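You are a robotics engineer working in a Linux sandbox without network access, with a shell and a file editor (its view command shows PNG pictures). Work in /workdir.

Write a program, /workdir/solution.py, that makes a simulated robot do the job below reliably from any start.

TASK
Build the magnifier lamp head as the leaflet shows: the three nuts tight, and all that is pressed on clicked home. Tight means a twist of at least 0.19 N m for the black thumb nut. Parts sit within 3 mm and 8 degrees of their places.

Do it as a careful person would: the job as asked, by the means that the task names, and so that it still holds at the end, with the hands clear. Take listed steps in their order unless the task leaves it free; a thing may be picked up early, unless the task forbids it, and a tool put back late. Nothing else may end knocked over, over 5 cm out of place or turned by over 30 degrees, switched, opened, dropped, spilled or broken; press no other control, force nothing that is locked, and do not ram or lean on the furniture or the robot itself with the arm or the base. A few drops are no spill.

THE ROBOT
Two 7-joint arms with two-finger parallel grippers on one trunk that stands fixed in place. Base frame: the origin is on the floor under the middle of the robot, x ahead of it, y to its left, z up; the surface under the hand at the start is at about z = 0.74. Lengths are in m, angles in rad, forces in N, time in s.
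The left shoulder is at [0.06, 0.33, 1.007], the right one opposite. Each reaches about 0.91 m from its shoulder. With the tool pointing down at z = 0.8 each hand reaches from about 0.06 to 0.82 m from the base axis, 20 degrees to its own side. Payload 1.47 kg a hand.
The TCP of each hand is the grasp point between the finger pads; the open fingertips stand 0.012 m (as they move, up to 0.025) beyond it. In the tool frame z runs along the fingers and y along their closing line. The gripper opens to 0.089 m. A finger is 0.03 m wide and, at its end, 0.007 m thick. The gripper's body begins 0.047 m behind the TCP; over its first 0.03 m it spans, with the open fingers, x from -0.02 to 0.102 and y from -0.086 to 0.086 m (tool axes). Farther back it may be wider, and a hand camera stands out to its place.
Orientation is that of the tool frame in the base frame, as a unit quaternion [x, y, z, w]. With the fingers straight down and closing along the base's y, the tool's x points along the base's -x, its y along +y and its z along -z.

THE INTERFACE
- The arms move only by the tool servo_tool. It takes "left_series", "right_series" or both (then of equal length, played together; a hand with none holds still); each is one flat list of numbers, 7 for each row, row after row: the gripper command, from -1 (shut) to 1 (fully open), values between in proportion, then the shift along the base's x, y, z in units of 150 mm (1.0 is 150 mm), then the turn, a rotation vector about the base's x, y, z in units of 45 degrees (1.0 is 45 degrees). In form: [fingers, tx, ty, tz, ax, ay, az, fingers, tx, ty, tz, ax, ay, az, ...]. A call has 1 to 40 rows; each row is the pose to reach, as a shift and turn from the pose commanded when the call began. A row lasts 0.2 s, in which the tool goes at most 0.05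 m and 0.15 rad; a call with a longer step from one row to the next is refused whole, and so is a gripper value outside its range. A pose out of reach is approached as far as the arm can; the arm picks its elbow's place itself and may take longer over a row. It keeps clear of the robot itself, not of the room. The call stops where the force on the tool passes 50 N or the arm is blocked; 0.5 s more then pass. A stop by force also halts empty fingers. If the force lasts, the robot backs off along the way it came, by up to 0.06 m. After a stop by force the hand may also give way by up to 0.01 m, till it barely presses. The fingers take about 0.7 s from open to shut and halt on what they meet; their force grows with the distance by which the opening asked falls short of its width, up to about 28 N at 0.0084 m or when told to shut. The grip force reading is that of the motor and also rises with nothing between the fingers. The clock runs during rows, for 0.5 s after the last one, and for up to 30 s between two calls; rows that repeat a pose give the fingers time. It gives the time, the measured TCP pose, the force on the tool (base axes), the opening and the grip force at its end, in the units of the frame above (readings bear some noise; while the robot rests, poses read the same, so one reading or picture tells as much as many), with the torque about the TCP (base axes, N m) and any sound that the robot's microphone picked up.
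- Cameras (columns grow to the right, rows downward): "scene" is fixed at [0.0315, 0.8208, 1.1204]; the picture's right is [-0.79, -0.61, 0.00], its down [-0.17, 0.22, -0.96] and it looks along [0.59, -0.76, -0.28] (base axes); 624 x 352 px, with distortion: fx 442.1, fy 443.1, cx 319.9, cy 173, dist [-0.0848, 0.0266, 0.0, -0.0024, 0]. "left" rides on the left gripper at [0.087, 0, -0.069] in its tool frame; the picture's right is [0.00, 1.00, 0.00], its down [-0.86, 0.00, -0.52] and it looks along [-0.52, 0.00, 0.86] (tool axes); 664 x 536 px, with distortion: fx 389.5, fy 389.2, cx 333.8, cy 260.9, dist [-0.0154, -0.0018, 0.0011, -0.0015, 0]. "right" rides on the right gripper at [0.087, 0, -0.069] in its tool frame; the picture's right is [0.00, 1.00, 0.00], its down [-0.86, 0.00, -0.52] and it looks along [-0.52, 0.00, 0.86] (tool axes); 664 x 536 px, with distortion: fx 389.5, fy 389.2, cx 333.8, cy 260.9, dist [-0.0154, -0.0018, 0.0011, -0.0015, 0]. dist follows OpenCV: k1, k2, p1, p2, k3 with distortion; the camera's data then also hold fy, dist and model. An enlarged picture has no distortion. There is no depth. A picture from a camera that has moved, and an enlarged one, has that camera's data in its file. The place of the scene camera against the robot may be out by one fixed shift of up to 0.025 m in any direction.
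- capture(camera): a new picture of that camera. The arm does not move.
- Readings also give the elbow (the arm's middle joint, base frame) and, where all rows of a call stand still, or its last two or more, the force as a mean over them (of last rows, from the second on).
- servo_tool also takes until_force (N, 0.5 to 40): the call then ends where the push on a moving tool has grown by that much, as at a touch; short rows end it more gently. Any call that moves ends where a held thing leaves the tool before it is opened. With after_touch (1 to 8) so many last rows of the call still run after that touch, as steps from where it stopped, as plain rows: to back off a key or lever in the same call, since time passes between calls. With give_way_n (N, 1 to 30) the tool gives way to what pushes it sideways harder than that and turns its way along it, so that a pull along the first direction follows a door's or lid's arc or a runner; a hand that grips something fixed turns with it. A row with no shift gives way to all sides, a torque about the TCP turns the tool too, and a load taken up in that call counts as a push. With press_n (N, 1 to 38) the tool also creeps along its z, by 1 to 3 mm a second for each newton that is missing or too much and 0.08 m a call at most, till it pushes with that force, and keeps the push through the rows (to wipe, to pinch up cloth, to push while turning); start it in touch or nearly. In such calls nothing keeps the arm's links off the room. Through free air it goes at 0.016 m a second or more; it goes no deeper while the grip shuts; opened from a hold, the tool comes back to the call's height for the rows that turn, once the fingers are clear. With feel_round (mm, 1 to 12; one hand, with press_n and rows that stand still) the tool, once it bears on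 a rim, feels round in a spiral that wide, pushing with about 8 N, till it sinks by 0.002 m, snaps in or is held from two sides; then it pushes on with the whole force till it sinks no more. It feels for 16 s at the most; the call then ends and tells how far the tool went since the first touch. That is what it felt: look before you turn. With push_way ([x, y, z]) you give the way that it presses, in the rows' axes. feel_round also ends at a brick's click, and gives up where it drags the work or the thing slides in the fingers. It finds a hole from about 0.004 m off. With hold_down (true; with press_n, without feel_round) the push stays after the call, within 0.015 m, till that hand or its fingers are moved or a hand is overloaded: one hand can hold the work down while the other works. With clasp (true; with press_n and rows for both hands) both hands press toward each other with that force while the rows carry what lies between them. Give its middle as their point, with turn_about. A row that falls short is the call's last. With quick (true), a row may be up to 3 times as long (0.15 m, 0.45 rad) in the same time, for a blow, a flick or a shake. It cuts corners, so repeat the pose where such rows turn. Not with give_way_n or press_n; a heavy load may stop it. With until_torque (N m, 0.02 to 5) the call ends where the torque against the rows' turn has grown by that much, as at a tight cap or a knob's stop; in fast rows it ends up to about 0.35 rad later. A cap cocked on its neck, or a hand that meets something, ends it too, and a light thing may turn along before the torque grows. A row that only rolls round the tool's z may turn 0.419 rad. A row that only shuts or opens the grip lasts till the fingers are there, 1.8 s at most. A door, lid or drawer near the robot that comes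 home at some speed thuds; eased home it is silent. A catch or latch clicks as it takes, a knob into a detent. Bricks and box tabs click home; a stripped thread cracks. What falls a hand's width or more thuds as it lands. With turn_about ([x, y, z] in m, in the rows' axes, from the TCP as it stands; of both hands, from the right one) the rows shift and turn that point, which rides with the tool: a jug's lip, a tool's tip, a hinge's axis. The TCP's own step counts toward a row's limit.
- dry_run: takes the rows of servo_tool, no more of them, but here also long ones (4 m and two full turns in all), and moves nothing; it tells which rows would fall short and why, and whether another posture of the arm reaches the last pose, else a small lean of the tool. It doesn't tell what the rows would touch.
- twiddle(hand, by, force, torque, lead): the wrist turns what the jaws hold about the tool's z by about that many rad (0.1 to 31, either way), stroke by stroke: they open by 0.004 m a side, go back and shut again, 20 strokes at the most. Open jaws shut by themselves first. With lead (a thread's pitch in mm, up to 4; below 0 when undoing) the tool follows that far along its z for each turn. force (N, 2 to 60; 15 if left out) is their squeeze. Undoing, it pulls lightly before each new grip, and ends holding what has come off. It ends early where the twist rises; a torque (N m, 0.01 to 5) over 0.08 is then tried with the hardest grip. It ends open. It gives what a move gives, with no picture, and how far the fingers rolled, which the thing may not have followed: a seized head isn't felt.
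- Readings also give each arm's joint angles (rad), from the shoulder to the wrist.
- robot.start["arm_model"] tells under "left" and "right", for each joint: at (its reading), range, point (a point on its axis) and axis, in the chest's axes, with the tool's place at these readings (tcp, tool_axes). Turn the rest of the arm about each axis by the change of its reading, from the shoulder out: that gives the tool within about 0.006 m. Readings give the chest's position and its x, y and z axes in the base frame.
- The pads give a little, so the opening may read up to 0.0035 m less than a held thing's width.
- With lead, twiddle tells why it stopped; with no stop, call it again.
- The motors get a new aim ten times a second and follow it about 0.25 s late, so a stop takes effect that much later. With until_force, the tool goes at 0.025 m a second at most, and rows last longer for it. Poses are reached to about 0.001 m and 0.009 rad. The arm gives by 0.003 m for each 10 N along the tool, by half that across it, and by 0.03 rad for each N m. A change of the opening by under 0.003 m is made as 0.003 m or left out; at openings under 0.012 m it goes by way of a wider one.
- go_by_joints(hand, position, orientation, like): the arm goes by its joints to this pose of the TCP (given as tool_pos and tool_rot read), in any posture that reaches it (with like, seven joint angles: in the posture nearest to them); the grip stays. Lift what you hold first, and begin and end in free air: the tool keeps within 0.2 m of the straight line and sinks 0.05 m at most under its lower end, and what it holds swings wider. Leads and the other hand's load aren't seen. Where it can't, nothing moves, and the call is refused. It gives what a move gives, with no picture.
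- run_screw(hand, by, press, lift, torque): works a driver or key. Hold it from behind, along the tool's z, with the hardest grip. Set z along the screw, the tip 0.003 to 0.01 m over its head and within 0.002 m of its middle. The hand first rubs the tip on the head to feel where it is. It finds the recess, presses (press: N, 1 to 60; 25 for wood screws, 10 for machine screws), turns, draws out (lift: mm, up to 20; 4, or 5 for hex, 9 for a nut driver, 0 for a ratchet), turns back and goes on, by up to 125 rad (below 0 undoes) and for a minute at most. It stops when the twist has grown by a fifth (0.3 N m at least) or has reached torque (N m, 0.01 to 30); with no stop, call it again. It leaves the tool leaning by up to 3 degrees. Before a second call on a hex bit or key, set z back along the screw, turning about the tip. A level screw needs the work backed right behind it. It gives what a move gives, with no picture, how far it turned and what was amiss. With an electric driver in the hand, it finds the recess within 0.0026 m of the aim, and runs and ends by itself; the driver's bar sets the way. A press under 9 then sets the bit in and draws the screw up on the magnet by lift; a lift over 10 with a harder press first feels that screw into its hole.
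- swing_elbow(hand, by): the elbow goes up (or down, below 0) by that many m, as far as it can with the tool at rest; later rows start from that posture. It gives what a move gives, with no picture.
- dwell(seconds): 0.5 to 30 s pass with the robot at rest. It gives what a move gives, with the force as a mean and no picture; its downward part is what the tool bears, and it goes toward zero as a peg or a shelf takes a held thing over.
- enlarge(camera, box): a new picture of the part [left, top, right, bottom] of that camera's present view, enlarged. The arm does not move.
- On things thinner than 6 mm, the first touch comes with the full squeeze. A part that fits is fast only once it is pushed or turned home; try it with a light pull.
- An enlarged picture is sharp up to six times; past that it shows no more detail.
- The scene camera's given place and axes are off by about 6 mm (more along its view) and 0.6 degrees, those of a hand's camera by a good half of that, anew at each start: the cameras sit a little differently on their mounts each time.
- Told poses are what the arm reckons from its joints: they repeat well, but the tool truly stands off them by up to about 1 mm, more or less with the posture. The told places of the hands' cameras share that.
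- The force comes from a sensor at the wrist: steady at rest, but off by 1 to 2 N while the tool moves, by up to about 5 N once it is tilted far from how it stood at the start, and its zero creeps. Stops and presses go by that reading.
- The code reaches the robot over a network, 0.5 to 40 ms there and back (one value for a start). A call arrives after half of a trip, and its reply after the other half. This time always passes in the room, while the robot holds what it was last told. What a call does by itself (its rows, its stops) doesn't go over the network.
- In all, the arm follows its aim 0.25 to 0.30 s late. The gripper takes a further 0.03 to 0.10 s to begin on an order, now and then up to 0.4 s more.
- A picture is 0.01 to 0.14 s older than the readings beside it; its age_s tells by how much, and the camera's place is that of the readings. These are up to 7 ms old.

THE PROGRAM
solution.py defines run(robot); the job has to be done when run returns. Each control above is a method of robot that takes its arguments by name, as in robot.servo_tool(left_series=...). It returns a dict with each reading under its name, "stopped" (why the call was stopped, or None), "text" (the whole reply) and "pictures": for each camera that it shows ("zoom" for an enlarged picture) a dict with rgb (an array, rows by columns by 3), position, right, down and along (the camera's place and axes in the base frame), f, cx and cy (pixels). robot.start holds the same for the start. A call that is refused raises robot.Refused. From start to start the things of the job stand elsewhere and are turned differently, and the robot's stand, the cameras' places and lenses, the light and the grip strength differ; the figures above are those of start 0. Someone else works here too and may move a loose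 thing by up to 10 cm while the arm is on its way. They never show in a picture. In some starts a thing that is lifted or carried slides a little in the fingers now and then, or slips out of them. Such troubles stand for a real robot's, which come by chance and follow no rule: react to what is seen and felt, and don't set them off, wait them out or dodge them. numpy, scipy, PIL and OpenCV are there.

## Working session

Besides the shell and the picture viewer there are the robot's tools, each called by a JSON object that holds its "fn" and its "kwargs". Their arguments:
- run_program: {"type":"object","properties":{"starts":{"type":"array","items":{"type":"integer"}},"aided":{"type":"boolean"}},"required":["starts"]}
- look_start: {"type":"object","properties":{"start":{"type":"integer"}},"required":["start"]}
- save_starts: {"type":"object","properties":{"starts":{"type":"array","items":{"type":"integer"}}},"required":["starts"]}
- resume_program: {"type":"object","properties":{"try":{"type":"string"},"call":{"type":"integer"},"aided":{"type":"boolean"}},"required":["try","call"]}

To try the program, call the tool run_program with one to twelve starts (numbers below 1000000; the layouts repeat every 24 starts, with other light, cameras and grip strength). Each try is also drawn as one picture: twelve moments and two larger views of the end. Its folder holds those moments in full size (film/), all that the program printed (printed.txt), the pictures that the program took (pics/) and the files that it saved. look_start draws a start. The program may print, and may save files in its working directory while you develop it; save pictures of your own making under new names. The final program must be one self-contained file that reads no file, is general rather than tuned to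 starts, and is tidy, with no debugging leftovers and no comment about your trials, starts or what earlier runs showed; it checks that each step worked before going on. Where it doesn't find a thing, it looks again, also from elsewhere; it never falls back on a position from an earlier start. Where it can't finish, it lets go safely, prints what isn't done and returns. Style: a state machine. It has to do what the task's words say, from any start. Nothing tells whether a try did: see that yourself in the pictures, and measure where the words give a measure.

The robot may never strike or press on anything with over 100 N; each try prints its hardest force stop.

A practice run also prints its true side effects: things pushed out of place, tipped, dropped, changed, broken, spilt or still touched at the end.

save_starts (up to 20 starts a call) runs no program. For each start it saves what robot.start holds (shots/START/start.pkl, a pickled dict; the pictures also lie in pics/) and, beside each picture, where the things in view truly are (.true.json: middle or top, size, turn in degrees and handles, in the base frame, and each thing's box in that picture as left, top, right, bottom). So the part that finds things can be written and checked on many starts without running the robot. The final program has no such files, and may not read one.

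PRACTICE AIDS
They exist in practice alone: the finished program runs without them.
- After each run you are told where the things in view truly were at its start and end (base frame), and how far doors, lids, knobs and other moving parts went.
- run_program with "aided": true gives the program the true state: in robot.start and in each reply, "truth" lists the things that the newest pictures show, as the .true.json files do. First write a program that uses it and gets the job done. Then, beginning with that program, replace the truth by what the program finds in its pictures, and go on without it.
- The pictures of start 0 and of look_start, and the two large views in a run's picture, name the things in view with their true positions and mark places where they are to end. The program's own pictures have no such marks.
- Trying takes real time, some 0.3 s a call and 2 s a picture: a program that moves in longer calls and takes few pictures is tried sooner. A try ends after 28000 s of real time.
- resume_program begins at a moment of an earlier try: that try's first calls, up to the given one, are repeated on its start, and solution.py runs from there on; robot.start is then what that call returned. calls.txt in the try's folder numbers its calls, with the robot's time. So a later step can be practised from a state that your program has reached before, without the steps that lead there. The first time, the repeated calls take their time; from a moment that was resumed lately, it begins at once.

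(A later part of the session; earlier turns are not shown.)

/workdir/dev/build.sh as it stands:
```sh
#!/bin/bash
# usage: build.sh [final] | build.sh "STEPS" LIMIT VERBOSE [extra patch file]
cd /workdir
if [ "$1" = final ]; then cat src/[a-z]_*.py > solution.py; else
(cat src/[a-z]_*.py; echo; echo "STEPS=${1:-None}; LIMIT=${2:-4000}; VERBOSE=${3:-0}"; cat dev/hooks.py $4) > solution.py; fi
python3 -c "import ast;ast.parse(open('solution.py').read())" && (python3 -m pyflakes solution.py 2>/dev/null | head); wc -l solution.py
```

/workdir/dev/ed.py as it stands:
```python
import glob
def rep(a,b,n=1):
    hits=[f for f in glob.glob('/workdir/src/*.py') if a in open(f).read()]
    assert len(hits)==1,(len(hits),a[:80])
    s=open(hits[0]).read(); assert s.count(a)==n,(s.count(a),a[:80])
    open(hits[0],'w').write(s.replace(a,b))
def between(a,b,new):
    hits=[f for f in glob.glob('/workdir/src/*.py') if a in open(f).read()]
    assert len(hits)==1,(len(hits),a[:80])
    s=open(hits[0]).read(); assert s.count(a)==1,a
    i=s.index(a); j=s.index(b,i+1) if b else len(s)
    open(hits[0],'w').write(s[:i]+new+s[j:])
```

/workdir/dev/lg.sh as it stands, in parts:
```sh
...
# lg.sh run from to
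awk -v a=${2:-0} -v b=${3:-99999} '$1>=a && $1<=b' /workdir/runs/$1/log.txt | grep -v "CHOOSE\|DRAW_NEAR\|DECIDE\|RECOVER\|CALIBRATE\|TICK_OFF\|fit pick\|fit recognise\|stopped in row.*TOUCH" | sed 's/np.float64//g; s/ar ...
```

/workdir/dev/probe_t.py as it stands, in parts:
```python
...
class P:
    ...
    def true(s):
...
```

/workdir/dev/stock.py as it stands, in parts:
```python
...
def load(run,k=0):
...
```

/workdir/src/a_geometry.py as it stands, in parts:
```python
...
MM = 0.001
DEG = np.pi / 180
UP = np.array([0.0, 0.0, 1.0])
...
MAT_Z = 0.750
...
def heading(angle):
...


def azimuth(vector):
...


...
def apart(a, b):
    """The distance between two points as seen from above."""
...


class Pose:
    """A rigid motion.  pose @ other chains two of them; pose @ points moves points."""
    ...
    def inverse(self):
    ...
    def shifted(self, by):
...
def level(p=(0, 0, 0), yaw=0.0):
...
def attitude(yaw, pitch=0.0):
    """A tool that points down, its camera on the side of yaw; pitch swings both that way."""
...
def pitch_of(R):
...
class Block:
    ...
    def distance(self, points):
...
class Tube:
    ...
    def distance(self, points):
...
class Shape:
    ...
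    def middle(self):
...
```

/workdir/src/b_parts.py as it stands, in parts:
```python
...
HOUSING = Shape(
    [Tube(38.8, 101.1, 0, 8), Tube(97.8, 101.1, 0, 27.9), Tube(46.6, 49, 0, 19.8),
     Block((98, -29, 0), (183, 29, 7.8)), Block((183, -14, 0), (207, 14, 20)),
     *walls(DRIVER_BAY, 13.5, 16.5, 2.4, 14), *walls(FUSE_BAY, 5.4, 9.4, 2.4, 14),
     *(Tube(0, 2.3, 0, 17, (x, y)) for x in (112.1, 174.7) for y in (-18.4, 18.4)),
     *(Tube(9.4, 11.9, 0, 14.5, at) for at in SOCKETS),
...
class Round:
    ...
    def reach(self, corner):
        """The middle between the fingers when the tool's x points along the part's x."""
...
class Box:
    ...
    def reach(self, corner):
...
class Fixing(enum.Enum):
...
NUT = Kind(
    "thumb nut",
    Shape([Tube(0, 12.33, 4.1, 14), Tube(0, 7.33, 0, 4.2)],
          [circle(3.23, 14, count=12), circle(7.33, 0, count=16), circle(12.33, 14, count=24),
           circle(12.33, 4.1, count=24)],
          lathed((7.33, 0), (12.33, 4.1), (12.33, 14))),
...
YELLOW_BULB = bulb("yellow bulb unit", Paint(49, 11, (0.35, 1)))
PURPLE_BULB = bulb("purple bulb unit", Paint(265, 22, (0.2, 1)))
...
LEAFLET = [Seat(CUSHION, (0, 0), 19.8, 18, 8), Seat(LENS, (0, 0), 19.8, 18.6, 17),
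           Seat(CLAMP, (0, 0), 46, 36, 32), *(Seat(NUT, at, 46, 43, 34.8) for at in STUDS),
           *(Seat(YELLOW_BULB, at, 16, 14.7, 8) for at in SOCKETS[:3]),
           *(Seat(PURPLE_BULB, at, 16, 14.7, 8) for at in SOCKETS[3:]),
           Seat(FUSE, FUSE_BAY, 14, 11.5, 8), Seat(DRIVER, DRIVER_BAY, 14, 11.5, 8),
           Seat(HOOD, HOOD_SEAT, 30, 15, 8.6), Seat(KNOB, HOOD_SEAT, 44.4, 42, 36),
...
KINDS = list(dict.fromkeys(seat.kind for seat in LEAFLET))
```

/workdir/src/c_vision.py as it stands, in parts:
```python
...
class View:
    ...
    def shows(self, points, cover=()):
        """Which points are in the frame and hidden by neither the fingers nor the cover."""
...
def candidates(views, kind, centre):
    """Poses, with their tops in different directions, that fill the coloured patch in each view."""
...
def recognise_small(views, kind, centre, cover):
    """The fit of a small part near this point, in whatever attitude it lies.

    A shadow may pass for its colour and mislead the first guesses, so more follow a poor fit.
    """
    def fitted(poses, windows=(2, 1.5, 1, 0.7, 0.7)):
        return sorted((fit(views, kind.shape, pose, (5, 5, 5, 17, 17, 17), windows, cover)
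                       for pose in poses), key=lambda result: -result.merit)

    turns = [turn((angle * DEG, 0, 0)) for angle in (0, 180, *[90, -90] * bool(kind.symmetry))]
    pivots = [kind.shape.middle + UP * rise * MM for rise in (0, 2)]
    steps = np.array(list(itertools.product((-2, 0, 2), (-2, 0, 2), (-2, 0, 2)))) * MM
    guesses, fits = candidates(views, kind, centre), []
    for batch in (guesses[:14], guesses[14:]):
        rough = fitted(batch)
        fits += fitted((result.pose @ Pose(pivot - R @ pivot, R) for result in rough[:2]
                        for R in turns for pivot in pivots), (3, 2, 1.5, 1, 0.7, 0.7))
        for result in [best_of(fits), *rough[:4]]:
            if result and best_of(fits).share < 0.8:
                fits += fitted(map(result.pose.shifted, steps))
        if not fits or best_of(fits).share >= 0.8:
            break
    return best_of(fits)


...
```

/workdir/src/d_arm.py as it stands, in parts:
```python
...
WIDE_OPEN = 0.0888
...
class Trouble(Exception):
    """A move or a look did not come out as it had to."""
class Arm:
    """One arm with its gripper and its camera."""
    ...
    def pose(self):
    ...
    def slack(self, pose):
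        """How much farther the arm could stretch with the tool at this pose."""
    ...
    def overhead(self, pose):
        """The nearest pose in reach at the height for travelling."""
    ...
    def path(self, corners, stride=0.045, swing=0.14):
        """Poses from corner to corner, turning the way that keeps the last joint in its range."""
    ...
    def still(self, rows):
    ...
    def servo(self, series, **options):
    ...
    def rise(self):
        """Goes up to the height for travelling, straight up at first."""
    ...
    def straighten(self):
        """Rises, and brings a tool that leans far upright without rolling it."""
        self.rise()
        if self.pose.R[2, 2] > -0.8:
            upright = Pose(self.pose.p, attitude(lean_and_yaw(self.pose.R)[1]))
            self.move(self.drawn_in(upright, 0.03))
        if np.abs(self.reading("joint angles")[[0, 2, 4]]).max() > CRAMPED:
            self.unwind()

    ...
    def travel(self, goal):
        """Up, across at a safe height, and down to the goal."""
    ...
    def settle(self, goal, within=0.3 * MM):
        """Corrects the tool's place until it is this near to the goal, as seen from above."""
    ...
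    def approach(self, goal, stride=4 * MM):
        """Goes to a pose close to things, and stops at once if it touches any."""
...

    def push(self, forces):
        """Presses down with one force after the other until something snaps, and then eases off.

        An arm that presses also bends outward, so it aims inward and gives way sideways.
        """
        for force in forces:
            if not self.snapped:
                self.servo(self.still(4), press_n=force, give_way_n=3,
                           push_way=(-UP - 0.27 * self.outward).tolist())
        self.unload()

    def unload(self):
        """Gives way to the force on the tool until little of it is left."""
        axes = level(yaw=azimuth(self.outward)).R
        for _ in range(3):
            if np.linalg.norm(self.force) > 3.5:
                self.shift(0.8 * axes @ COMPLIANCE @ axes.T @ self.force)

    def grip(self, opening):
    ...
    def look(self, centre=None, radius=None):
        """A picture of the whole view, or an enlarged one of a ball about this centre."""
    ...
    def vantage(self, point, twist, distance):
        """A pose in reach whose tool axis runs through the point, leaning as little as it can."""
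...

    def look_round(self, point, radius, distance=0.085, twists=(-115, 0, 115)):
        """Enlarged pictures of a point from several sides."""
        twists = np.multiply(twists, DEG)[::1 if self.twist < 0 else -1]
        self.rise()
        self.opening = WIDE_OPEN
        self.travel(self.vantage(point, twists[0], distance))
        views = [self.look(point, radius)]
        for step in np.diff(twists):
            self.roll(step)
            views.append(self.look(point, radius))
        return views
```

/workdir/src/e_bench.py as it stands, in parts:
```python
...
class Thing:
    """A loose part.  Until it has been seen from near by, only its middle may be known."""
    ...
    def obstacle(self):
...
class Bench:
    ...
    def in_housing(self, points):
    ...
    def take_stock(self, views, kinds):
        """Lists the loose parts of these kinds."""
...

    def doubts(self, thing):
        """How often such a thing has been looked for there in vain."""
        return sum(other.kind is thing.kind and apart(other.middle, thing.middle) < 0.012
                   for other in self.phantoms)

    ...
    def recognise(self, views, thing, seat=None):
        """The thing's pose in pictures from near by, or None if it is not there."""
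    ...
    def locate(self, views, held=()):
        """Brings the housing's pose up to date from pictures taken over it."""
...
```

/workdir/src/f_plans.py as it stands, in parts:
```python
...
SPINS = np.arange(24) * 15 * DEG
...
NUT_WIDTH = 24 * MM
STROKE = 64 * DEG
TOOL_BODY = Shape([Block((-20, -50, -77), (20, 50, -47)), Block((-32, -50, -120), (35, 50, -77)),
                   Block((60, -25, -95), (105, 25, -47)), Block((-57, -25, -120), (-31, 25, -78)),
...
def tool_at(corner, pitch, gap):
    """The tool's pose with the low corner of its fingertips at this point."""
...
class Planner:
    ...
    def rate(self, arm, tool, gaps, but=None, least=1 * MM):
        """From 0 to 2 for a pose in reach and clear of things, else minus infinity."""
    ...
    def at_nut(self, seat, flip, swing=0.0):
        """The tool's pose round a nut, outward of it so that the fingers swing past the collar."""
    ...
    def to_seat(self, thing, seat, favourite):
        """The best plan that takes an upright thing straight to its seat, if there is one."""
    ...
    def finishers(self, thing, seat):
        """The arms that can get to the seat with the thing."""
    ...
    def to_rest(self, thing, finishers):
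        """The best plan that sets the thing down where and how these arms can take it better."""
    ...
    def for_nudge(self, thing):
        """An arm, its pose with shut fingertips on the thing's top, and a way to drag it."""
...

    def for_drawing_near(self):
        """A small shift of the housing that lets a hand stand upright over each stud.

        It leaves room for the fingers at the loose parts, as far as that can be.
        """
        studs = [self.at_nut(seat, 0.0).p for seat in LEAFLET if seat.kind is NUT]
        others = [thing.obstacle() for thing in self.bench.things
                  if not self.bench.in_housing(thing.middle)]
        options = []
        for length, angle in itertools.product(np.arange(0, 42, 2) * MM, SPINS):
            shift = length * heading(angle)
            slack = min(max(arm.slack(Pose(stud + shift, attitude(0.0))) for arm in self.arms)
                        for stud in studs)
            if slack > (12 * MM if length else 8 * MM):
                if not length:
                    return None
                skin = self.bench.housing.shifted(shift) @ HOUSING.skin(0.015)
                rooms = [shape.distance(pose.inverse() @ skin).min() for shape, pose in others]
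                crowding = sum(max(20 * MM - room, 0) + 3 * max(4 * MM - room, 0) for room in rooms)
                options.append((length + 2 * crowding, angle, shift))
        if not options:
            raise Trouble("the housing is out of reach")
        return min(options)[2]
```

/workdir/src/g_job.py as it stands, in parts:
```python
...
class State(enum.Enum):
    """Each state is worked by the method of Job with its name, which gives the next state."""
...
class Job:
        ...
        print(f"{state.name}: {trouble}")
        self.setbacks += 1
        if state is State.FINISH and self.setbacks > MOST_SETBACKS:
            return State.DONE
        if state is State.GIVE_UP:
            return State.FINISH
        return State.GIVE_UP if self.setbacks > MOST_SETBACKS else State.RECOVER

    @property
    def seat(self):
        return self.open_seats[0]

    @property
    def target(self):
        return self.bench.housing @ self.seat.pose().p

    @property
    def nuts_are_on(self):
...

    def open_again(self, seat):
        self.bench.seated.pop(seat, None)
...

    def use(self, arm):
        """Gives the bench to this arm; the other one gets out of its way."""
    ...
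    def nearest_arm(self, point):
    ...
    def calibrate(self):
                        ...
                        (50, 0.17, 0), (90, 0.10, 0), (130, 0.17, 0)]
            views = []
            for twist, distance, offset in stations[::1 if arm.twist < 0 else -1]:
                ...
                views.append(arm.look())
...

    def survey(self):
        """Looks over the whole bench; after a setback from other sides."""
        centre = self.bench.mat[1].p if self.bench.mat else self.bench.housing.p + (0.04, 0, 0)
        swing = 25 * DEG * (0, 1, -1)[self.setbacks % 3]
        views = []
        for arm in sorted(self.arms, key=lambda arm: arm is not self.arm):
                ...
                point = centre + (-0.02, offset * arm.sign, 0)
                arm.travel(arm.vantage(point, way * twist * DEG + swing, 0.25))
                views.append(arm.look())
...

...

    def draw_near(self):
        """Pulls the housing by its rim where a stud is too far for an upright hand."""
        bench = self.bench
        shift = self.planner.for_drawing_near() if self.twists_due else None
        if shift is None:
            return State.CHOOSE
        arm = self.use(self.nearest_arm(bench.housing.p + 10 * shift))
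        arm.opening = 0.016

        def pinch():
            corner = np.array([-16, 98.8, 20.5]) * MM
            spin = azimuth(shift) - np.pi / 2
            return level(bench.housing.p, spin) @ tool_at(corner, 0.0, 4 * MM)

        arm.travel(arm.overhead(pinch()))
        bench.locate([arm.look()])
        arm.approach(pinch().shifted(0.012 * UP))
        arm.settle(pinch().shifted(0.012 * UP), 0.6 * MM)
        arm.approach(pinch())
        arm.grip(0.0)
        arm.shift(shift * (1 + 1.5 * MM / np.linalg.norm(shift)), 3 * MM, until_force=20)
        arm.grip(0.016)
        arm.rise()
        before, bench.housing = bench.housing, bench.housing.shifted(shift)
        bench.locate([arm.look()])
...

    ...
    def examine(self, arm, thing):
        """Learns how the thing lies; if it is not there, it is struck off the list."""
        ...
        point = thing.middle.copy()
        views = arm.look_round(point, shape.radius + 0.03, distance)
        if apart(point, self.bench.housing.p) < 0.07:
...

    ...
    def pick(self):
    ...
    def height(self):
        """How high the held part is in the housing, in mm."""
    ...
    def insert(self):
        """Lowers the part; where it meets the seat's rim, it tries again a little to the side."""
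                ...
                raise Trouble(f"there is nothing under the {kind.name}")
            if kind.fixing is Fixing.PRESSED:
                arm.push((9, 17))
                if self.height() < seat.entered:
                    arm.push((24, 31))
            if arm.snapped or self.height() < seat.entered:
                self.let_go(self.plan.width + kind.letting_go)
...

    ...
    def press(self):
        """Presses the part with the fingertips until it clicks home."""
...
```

```bash
cd /workdir; head -30 dev/awk.py; python3 - <<'E'
import pickle,glob,numpy as np,json
for d in sorted(glob.glob('/workdir/shots/*'),key=lambda s:int(s.split('/')[-1])):
    s=pickle.load(open(d+'/start.pkl','rb'))
    T={}
    for f in glob.glob(d+'/**/*.true.json',recursive=True):
        j=json.load(open(f)); 
        for t in (j if isinstance(j,list) else j.get('things',j.get('truth',[]))): T[t['name']]=t
    h=T.get('dimmer knob'); hd=T.get('neck hood')
    print(d.split('/')[-1],np.round(s['chest position'],3).tolist(),hd and hd['centre'],end=' | ')
E
```

```text
# offline planner on awkward resting places
import sys; ARGS=sys.argv[1:]; sys.argv=sys.argv[:1]
__name__='x'
exec(open('/workdir/dev/stock.py').read())
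st=pickle.load(open('/workdir/shots/0/start.pkl','rb'))
arms=[Arm(None,s,dict(st)) for s in ('left','right')]
Arm.can_reach=lambda s,g:True
def case(run,k,ns,kind,near,seated):
    V,b,vs,n,l=load(run,k); b.seated={s:s.pose() for s in LEAFLET[:seated]}
    th=Thing(kind,Pose(np.array(near)*MM-kind.shape.middle),known=False); b.things=[th]
    th.pose=b.recognise([V[i] for i in ns],th); th.known=True
    return b,th
def tell(b,th,seat):
    pl=Planner(b,arms); t=time.time()
    p=pl.to_seat(th,seat,arms[0]) or pl.to_rest(th,seat)
    if p: return f"plan {p.arm.side} merit {p.merit:.2f} w {p.width*1e3:.0f} open {p.opening*1e3:.0f} pitch {pitch_of(p.pick.R)/DEG:.0f} rel {p.release_pitch/DEG:.0f} {time.time()-t:.1f}s"
    try: a,tool,push=pl.for_nudge(th); return f"nudge {a.side} {tool.p*1e3} tilt {180-tool.tilt/DEG:.0f} by {push*1e3} {time.time()-t:.1f}s"
    except Trouble as e: return f'NONE {time.time()-t:.1f}s'
if not ARGS:
  for c,seat in ((('037_start7',1,[104,105,106],YELLOW_BULB,(629,25,767),0),8),(('037_start7',1,[104,105,106],YELLOW_BULB,(629,25,767),7),7),(('037_start8',1,[46,47,48],FUSE,(835,91,750),12),12),(('037_start10',1,[50,51,52],KNOB,(825,208,750),15),15)):
    b,th=case(*c); print(th.kind.name,th.middle*1e3,th.pose.R[:,2],tell(b,th,LEAFLET[seat]))
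def sample(rng,zone,idx):
    V,b,vs,n,l=BASE; b.seated={s:s.pose() for s in LEAFLET[:idx]}; kind=LEAFLET[idx].kind; sh=kind.shape; skin=sh.skin(3*MM)
    H=b.housing; hx=b.mat[0].solids[0].high[0]; mc=b.mat[1].p
    for _ in range(999):
        R=turn(UP*rng.uniform(0,7))@turn(np.array([(0,0,0),(180,0,0),(90,0,0),(0,90,0),(0,90,0),(0,90,0)][rng.integers(6)])*DEG)
        if zone=='channel': p=H@(heading(rng.uniform(0,7))*rng.uniform(60,90)*MM); z=0.758
        if zone=='well': p=H@(heading(rng.uniform(0,7))*rng.uniform(0,30)*MM); z=0.771
        if zone=='neck': p=H@(np.array([rng.uniform(105,200),rng.uniform(-60,60),0])*MM); z=0.75
        if zone=='outside': p=H@(heading(rng.uniform(0,7))*rng.uniform(110,130)*MM); z=0.75
0 [0.0, 0.0, 1.007] [0.769, 0.137, 0.768] | 1 [0.0, -0.0, 1.007] [0.769, 0.137, 0.768] | 2 [0.0, -0.0, 1.007] [0.769, 0.137, 0.768] | 3 [0.0, -0.0, 1.007] [0.769, 0.237, 0.768] | 4 [0.0, 0.0, 1.007] [0.769, 0.187, 0.768] | 5 [-0.0, -0.0, 1.007] [0.769, 0.237, 0.768] | 6 [-0.0, -0.0, 1.007] [0.769, 0.087, 0.768] | 7 [0.0, -0.0, 1.007] [0.769, 0.187, 0.768] | 8 [-0.0, 0.0, 1.007] [0.769, 0.137, 0.768] | 9 [-0.0, 0.0, 1.007] [0.819, 0.087, 0.768] | 10 [-0.0, -0.0, 1.007] [0.769, 0.137, 0.768] | 11 [0.0, 0.0, 1.007] [0.819, 0.087, 0.768] | 12 [-0.0, -0.0, 1.007] [0.669, 0.037, 0.768] | 13 [-0.0, -0.0, 1.007] [0.769, 0.037, 0.768] | 14 [-0.0, 0.0, 1.007] [0.769, 0.137, 0.768] | 15 [-0.0, -0.0, 1.007] [0.669, 0.037, 0.768] | 16 [0.0, -0.0, 1.007] [0.569, 0.037, 0.768] | 17 [-0.0, -0.0, 1.007] [0.669, 0.037, 0.768] | 18 [-0.0, -0.0, 1.007] [0.769, 0.137, 0.768] | 19 [-0.0, 0.0, 1.007] [0.669, 0.037, 0.768] | 24 [0.0, -0.0, 1.007] [0.769, 0.137, 0.768] | 25 [-0.0, -0.0, 1.007] [0.769, 0.137, 0.768] | 
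```

```bash
cd /workdir; cat > dev/reachmap.py <<'E'
import sys; sys.argv=sys.argv[:1]; __name__='x'
exec(open('/workdir/dev/stock.py').read())
st=pickle.load(open('/workdir/shots/0/start.pkl','rb'))
arms=[Arm(None,s,dict(st)) for s in ('left','right')]
V,b,vs,n,l=load('042_start35',0); pl=Planner(b,arms)
def bad(x,y):
    b.housing=level((x*MM,y*MM,MAT_Z)); out=''
    for i,seat in enumerate(LEAFLET):
        if i in (0,1,2,16): continue
        b.seated={s:s.pose() for s in LEAFLET[:i]}
        if not pl.finishers(None,seat): out+='%x'%i
    sl=min(max(arm.slack(Pose(pl.at_nut(s,0.0).p,attitude(0.0))) for arm in arms) for s in LEAFLET[3:6])
    return (out or '.')+('' if sl>12*MM else '!')
ys=range(-60,90,12)
print('    ',' '.join(f'{y:5d}' for y in ys))
for x in range(660,600,-8): print(x,' ',' '.join(f'{bad(x,y):>5}' for y in ys),flush=True)
E
time OMP_NUM_THREADS=1 python3 dev/reachmap.py
```

```text
       -60   -48   -36   -24   -12     0    12    24    36    48    60    72    84
660      6!    6!   36!   36!  369!  369!  369!   39!   39!    9!    9!    9!    9!
652      6!    6!    6!   36!   36!  369!   39!   39!    9!    9!    9!     9     .
644       6    6!    6!    6!    3!    3!    3!    9!    9!    9!     9     .     .
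636       .     .     6    .!    .!    .!    .!    .!     9     .     .     .     .
628       .     .     .     .    .!    .!    .!     .     .     .     .     .     .
620       .     .     .     .     .    .!     .     .     .     .     .     .     .
612       .     .     .     .     .     .     .     .     .     .     .     .     .
604       .     .     .     .     .     .     .     .     .     .     .     .     .
real	3m47.826s
user	3m47.680s
sys	0m0.064s
```

```bash
cd /workdir; cat > dev/drawn.py <<'E'
import sys; ARGS=sys.argv[1:]; sys.argv=sys.argv[:1]; __name__='x'
exec(open('/workdir/dev/stock.py').read())
st=pickle.load(open('/workdir/shots/0/start.pkl','rb'))
arms=[Arm(None,s,dict(st)) for s in ('left','right')]
for run in ARGS:
    V,b,vs,n,l=load(run,0); b.take_stock(vs,KINDS); pl=Planner(b,arms)
    print(run,b.housing.p*1e3,' '.join(f"{t.kind.name[:4]}({t.middle[0]*1e3:.0f},{t.middle[1]*1e3:.0f})" for t in b.things if apart(t.middle,b.housing.p)<0.2))
    for sh in ((-34,0),(-29,-19),(-29,-31),(-26,12),(-18,31),(-31,-8)):
        skin=b.housing.shifted(np.array([*sh,0])*MM)@HOUSING.skin(0.015)
        rooms=[(t.kind.name[:4],round(t.middle[0]*1e3),round(t.middle[1]*1e3),round(r*1e3)) for t in b.things if not b.in_housing(t.middle) for s,p in [t.obstacle()] for r in [s.distance(p.inverse()@skin).min()] if r<0.02]
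        print('  ',sh,rooms)
E
OMP_NUM_THREADS=1 python3 dev/drawn.py 042_start33 042_start35 041_start9
```

```text
042_start33 [655.7   7.1 750. ] neck(819,87) thum(549,-156) thum(573,-57) thum(592,-77) yell(652,139) purp(520,40) lamp(696,-143) dimm(820,-71)
   (-34, 0) [('thum', 573, -57, 2), ('thum', 592, -77, -6), ('purp', 520, 40, -6)]
   (-29, -19) [('thum', 573, -57, -7), ('thum', 592, -77, -7), ('purp', 520, 40, 5), ('dimm', 820, -71, 18)]
   (-29, -31) [('thum', 573, -57, -6), ('thum', 592, -77, -10), ('purp', 520, 40, 9), ('lamp', 696, -143, 13), ('dimm', 820, -71, 7)]
   (-26, 12) [('neck', 819, 87, 15), ('thum', 573, -57, -10), ('thum', 592, -77, -7), ('yell', 652, 139, 8), ('purp', 520, 40, -3)]
   (-18, 31) [('neck', 819, 87, -4), ('thum', 573, -57, -1), ('thum', 592, -77, 9), ('yell', 652, 139, -12), ('purp', 520, 40, 4)]
   (-31, -8) [('thum', 573, -57, -1), ('thum', 592, -77, 0), ('purp', 520, 40, -3)]
042_start35 [656.5   6.6 750. ] neck(819,87) thum(524,53) thum(565,-44) thum(592,-76) thum(532,-124) thum(580,47) thum(653,-101) yell(682,160) purp(520,136) dimm(701,-184)
   (-34, 0) [('thum', 524, 53, -5), ('thum', 565, -44, -9), ('thum', 592, -76, -4), ('thum', 653, -101, -4)]
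   (-29, -19) [('thum', 524, 53, 7), ('thum', 565, -44, -10), ('thum', 592, -76, -8), ('thum', 653, -101, -10)]
   (-29, -31) [('thum', 524, 53, 13), ('thum', 565, -44, -3), ('thum', 592, -76, -10), ('thum', 653, -101, 0)]
   (-26, 12) [('neck', 819, 87, 15), ('thum', 524, 53, -2), ('thum', 565, -44, -7), ('thum', 592, -76, -9), ('thum', 653, -101, 6)]
   (-18, 31) [('neck', 819, 87, -4), ('thum', 524, 53, 1), ('thum', 565, -44, -6), ('thum', 592, -76, 8), ('yell', 682, 160, 15)]
   (-31, -8) [('thum', 524, 53, -1), ('thum', 565, -44, -10), ('thum', 592, -76, 1), ('thum', 653, -101, -11)]
041_start9 [656.4   7.5 750. ] neck(817,86) thum(547,-156) thum(571,-54) thum(585,-70) thum(648,-100) thum(580,47) yell(652,140) purp(522,42) lamp(693,-142) dimm(820,-72)
   (-34, 0) [('thum', 571, -54, 2), ('thum', 585, -70, -4), ('thum', 648, -100, -3), ('purp', 522, 42, -7)]
   (-29, -19) [('thum', 571, -54, -8), ('thum', 585, -70, -7), ('thum', 648, -100, -6), ('purp', 522, 42, 5), ('dimm', 820, -72, 18)]
   (-29, -31) [('thum', 571, -54, -6), ('thum', 585, -70, -7), ('thum', 648, -100, -5), ('purp', 522, 42, 10), ('lamp', 693, -142, 11), ('dimm', 820, -72, 7)]
   (-26, 12) [('neck', 817, 86, 14), ('thum', 571, -54, -8), ('thum', 585, -70, -13), ('thum', 648, -100, 5), ('yell', 652, 140, 7), ('purp', 522, 42, -3)]
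   (-18, 31) [('neck', 817, 86, -5), ('thum', 571, -54, -2), ('thum', 585, -70, 5), ('yell', 652, 140, -12), ('purp', 522, 42, 3)]
   (-31, -8) [('thum', 571, -54, -5), ('thum', 585, -70, 0), ('thum', 648, -100, -8), ('purp', 522, 42, -3)]
```

```bash
cd /workdir; cat > /tmp/e.py <<'E'
import sys; sys.path.insert(0,'/workdir/dev')
from ed import *
rep('''    guesses, fits = candidates(views, kind, centre), []
''','''    open_views = [view for view in views if view.shows(centre[None], cover)[0]]
    guesses, fits = candidates(open_views if len(open_views) > 1 else views, kind, centre), []
''')
between('''    def look_round(self, point, radius''','''        self.rise()
        self.opening = WIDE_OPEN
        self.travel(self.vantage(point, twists[0]''','''    def look_round(self, point, radius, distance, swing):
        """Enlarged pictures of a point from three sides."""
        twists = (swing + np.array([-115, 0, 115]) * DEG)[::1 if self.twist < 0 else -1]
''')
rep('''        views = arm.look_round(point, shape.radius + 0.03, distance)''','''        views = arm.look_round(point, shape.radius + 0.03, distance, self.swing)''')
rep('''        swing = 25 * DEG * (0, 1, -1)[self.setbacks % 3]
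        views = []''','''        views = []''')
rep('''way * twist * DEG + swing, 0.25))''','''way * twist * DEG + self.swing, 0.25))''')
rep('''        """Looks over the whole bench; after a setback from other sides."""''','''        """Looks over the whole bench."""''')
rep('''    def open_again(self, seat):''','''    @property
    def swing(self):
        """After a setback things are looked at from other sides, this far round."""
        return 25 * DEG * (0, 1, -1)[self.setbacks % 3]

    def open_again(self, seat):''')
between('''    def for_drawing_near(self):''',None,'''    def slack_over(self, seats, shift):
        """What an upright hand has to spare at the worst of these seats, the housing shifted so."""
        spots = [self.at_nut(seat, 0.0).p if seat.kind is NUT
                 else self.bench.housing @ seat.pose(seat.mouth + 20).p for seat in seats]
        return min((max(arm.slack(Pose(spot + shift, attitude(0.0))) for arm in self.arms)
                    for spot in spots), default=np.inf)

    def at_rim(self, shift):
        """The tool's pose where it pinches the housing's rim to pull it by this shift."""
        corner = np.array([-16, 98.8, 20.5]) * MM
        return level(self.bench.housing.p, azimuth(shift) - np.pi / 2) @ tool_at(corner, 0, 4 * MM)

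    def for_drawing_near(self, seats):
        """An arm and a small shift of the housing that brings these seats into easy reach.

        It leaves room for the fingers at the loose parts, as far as that can be.
        """
        bench, options = self.bench, []
        others = [thing.obstacle() for thing in bench.things if not bench.in_housing(thing.middle)]
        for length, angle in itertools.product(np.arange(4, 44, 2) * MM, SPINS):
            shift = length * heading(angle)
            if self.slack_over(seats, shift) > 12 * MM:
                skin = bench.housing.shifted(shift) @ HOUSING.skin(0.01)
                rooms = [shape.distance(pose.inverse() @ skin).min() for shape, pose in others]
                crowding = sum(max(20 * MM - room, 0) + 3 * max(4 * MM - room, 0) for room in rooms)
                options.append((length + 2 * crowding, angle, shift))
        for *_, shift in sorted(options):
            arm = min(self.arms, key=lambda arm: apart(bench.housing.p + 10 * shift, arm.shoulder))
            if self.rate(arm, self.at_rim(shift), (RIM_OPENING,)) > -np.inf:
                return arm, shift
        raise Trouble("the housing is out of reach")
''')
rep('''STROKE = 64 * DEG
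''','''RIM_OPENING = 16 * MM
STROKE = 64 * DEG
''')
between('''    def draw_near(self):''','''        before, bench.housing = bench.housing, bench.housing.shifted(shift)''','''    def draw_near(self):
        """Pulls the housing by its rim where a stud or socket is too far for an upright hand."""
        bench, planner = self.bench, self.planner
        seats = [seat for seat in (*self.open_seats, *(seat for seat, _ in self.twists_due))
                 if seat.kind in (NUT, YELLOW_BULB, PURPLE_BULB)]
        if planner.slack_over(seats, 0 * UP) > 8 * MM:
            return State.CHOOSE
        for thing in bench.unknown_round_housing():
            self.examine(self.use(self.nearest_arm(thing.middle)), thing)
        arm, shift = planner.for_drawing_near(seats)
        self.use(arm).opening = RIM_OPENING
        arm.travel(arm.overhead(planner.at_rim(shift)))
        bench.locate([arm.look()])
        pinch = planner.at_rim(shift)
        arm.approach(pinch.shifted(0.012 * UP))
        arm.settle(pinch.shifted(0.012 * UP), 0.6 * MM)
        arm.approach(pinch)
        arm.grip(0.0)
        arm.shift(shift * (1 + 1.5 * MM / np.linalg.norm(shift)), 3 * MM, until_force=20)
        arm.grip(RIM_OPENING)
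        arm.rise()
''')
rep('''    def doubts(self, thing):''','''    def unknown_round_housing(self):
        """The things that may be in the way of the housing when it is shifted."""
        return [thing for thing in self.things if not thing.known
                and HOUSING.distance(self.housing.inverse() @ thing.middle) < 0.06
                and not self.in_housing(thing.middle)]

    def doubts(self, thing):''')
E
python3 /tmp/e.py; grep -n "look_round" src/*.py dev/*.py; cat > dev/drawn.py <<'E'
import sys; ARGS=sys.argv[1:]; sys.argv=sys.argv[:1]; __name__='x'
exec(open('/workdir/dev/stock.py').read())
st=pickle.load(open('/workdir/shots/0/start.pkl','rb'))
arms=[Arm(None,s,dict(st)) for s in ('left','right')]
Arm.can_reach=lambda s,g:True
seats=LEAFLET[3:12]
for run in ARGS:
    V,b,vs,n,l=load(run,0); b.take_stock(vs,KINDS); pl=Planner(b,arms)
    print(run,b.housing.p*1e3,round(pl.slack_over(seats,0*UP)*1e3),' '.join(f"{t.kind.name[:4]}({t.middle[0]*1e3:.0f},{t.middle[1]*1e3:.0f})" for t in b.unknown_round_housing()))
    T=[np.array(t['centre']) for v in vs for t in v.d['truth']]
    b.things=[t for t in b.things if t.known or min(apart(t.middle,c) for c in T)<0.012]
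    if pl.slack_over(seats,0*UP)<8*MM:
        t=time.time(); arm,sh=pl.for_drawing_near(seats); skin=b.housing.shifted(sh)@HOUSING.skin(0.01)
        print('  ',arm.side,sh*1e3,f'{time.time()-t:.1f}s',[(t.kind.name[:4],round(t.middle[0]*1e3),round(t.middle[1]*1e3),round(r*1e3)) for t in b.things if not b.in_housing(t.middle) for s,p in [t.obstacle()] for r in [s.distance(p.inverse()@skin).min()] if r<0.02])
V,b,vs,n,l=load('042_start33',2); pl=Planner(b,arms)
for ns,near in (((171,172,173),(520.2,40.1,755)),((222,223,224),(514.2,44.6,755)),((237,238,239),(514.2,44.6,755))):
    th=Thing(PURPLE_BULB,Pose(np.array(near)*MM-PURPLE_BULB.shape.middle),known=False); b.things=[th]
    p=b.recognise([V[i] for i in ns],th); print(ns,p and (p@PURPLE_BULB.shape.middle*1e3,p.tilt/DEG))
    if p:
        th.pose,th.known=level(p@PURPLE_BULB.shape.middle-PURPLE_BULB.shape.middle,p.yaw),True
        q=pl.to_seat(th,LEAFLET[11],arms[0]); q=q or pl.to_rest(th,arms)
        if q: print(f"  plan {q.arm.side} merit {q.merit:.2f} w {q.width*1e3:.0f} open {q.opening*1e3:.0f} pitch {pitch_of(q.pick.R)/DEG:.0f} rel {q.release_pitch/DEG:.0f} rest {bool(q.finishers)}",q.pick.p*1e3)
        else:
            try: a,tool,push=pl.for_nudge(th); print('  nudge',tool.p*1e3,push*1e3)
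            except Trouble as e: print(e)
E
OMP_NUM_THREADS=1 python3 dev/drawn.py 042_start33 042_start35 042_start30 042_start37
```

```text
src/d_arm.py:348:    def look_round(self, point, radius, distance, swing):
src/g_job.py:262:        views = arm.look_round(point, shape.radius + 0.03, distance, self.swing)
042_start33 [655.7   7.1 750. ] -17 thum(573,-57) thum(592,-77) yell(652,139) purp(520,40) lamp(696,-143) dimm(820,-71)
   right [-31.2 -18.    0. ] 0.4s [('purp', 520, 40, 2), ('dimm', 820, -71, 20)]
042_start35 [656.5   6.6 750. ] -18 thum(524,53) thum(565,-44) thum(592,-76) thum(653,-101) yell(682,160)
   right [-28.3 -28.3   0. ] 0.3s [('thum', 524, 53, 12)]
042_start30 [605.7   7.2 750. ] 27 thum(514,-44) thum(547,-81) yell(539,148) lamp(475,96) dimm(770,-71)
042_start37 [605.8 -42.6 750. ] 24 thum(574,-199) thum(518,-101) thum(541,-128) thum(601,-151) dimm(637,-199)
(171, 172, 173) (array([517.2,  41.7, 749.3]), 0.18385568849825448)
  plan left merit 2.43 w 18 open 28 pitch 0 rel 0 rest True [504.9  44.2 768.5]
(222, 223, 224) (array([516.9,  41.5, 749.2]), 1.5752500139745946)
  plan left merit 2.45 w 18 open 28 pitch 0 rel 0 rest True [504.6  44.  768.4]
(237, 238, 239) (array([517. ,  41.6, 749.2]), 0.8977413109682508)
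  plan left merit 2.48 w 18 open 28 pitch 0 rel 0 rest True [504.8  44.4 769.5]
```

```bash
cd /workdir; for s in 26 27 28 29 30 31 32 33 34 35 36 37; do echo -n "$s: "; grep " wrench " runs/042_start$s/log.txt | awk '{n=$3; for(i=1;i<=NF;i++) if($i=="nuts") v[n]=$(i-1); c++} END{print v[0], v[1], v[2], "strokes", c}' | tr '\n' ' '; grep -c "snap\|click" runs/042_start$s/log.txt; done; grep -n "DONE yellow" runs/042_start32/log.txt | cut -c1-150; awk '/DONE yellow/{c++} c==2' runs/042_start32/log.txt | sed 's/np.float64//g; s/array//g; s/  */ /g' | grep -v "CHOOSE\|DECIDE\|fit recog\|fit pick" | cut -c1-220 | tail -14
```

```text
26: 0.33 0.33 0.35 strokes 9 12
27: 0.35 0.35 0.28 strokes 9 12
28: 0.27 0.27 0.32 strokes 9 12
29: 0.37 0.29 0.3 strokes 9 12
30: 0.41 0.3 0.34 strokes 9 12
31: 0.4 0.34 0.4 strokes 9 12
32: 0.36 0.38 0.34 strokes 9 12
33: 0.34 0.32 0.42 strokes 9 5
34: 0.36 0.28 0.27 strokes 10 12
35: 0.39 0.38 0.36 strokes 9 3
36: 0.29 0.36 0.33 strokes 9 12
37: 0.4 0.34 0.36 strokes 9 12
423: 1948.3   DONE yellow bulb unit [677.6  97.6 767.5] TRUE [677.  98. 767.] T0 y-168.0
448: 2017.7   DONE yellow bulb unit [532.2  99.1 767. ] TRUE [532. 100. 767.] T0 y-107.0
470: 2080.2   DONE yellow bulb unit [602.9 -27.5 767.3] TRUE [603. -27. 768.] T0 y-7.0
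 2029.2 PICK yellow bulb unit #1628 l tw -107/-114 elbow 1.28 [-0.6 0.5 -0.2]
 2049.7 ALIGN yellow bulb unit #1642 l tw -30/-34 elbow 1.29 [-0.5 0.4 -0.1]
 2053.2 fit refit [190] 311/346 moved [-0. 0.6 0. ] [-0. -0. 0.1] at [604.3 56.6 750. ]
 2057.8 fit see_hold [191] 66/67 moved [-0.2 0.2 -0.2] [-0. -0.1 0. ] 0.0s TRUE [603. -27. 783.] T1 y-7.0 seen [602.7 -28.2 783.4]
 2057.8 fit refit [192] 225/237 moved [-0.3 -0.1 0.3] [-0. -0. 0.] at [604. 56.5 750.3]
 2057.8 INSERT yellow bulb unit #1650 l tw -43/-58 elbow 1.16 [ 0.2 0.6 -0.5]
 2069.1 #1663 l {'until_force': 3} [603.4 -22.6 799.1] F [1.1, -0.2, -0.3] Tz 0.0 gap 0.018 stopped in row 6 (left hand): TOUCHe now lies on the row's l
 2071.8 touch 3 [603.3 -22.6 798.3] [ 0.6 0.1 -0.4] height 14.6
 2071.8 #1665 l {'press_n': 9} [603.2 -22.3 797.1] F [-0.4, 1.1, 8.2] Tz 0.0 gap 0.018 
 2073.2 #1666 l {'press_n': 17} [602.6 -21.9 795.7] F [1.6, 0.3, 13.9] Tz 0.01 gap 0.018 
 2074.6 #1667 l {} [602.6 -22.2 794. ] F [2.2, -1.2, 6.4] Tz 0.02 gap 0.018 heard: snap
 2076.9 pushed (9, 17) [602.8 -22.4 793.1] [0.9 0. 2.2] True height 9.4
 2076.9 pushed (24, 31) [602.8 -22.4 793.1] [0.9 0. 2.2] True height 9.4
 2077.8 TICK_OFF yellow bulb unit #1670 l tw -42/-58 elbow 1.16 [ 0.2 0.6 -0.5]
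```

```bash
cd /workdir; cat > /tmp/e.py <<'E'
import sys; sys.path.insert(0,'/workdir/dev')
from ed import *
between('''    def push(self, forces):''','''    def unload(self):''','''    def press(self, force):
        """An arm that presses down also bends outward, so it aims inward and gives way sideways."""
        self.servo(self.still(4), press_n=force, give_way_n=3,
                   push_way=(-UP - 0.27 * self.outward).tolist())

    def push(self, forces):
        """Presses ever harder until a part snaps in, and then once more; tells whether it did."""
        home = False
        for force in forces:
            self.press(force)
            home = self.snapped
            if home:
                self.press(force)
                break
        self.unload()
        return home

''')
rep('''            if kind.fixing is Fixing.PRESSED:
                arm.push((9, 17))
                if self.height() < seat.entered:
                    arm.push((24, 31))
''','''            if kind.fixing is Fixing.PRESSED:
                if not arm.push((9, 17)) and self.height() < seat.entered:
                    arm.push((24, 31))
''')
E
python3 /tmp/e.py; cp -r src src_bak_0530; dev/build.sh None 6500 0; awk 'length>100' src/*.py
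```

```text
2774 solution.py
```

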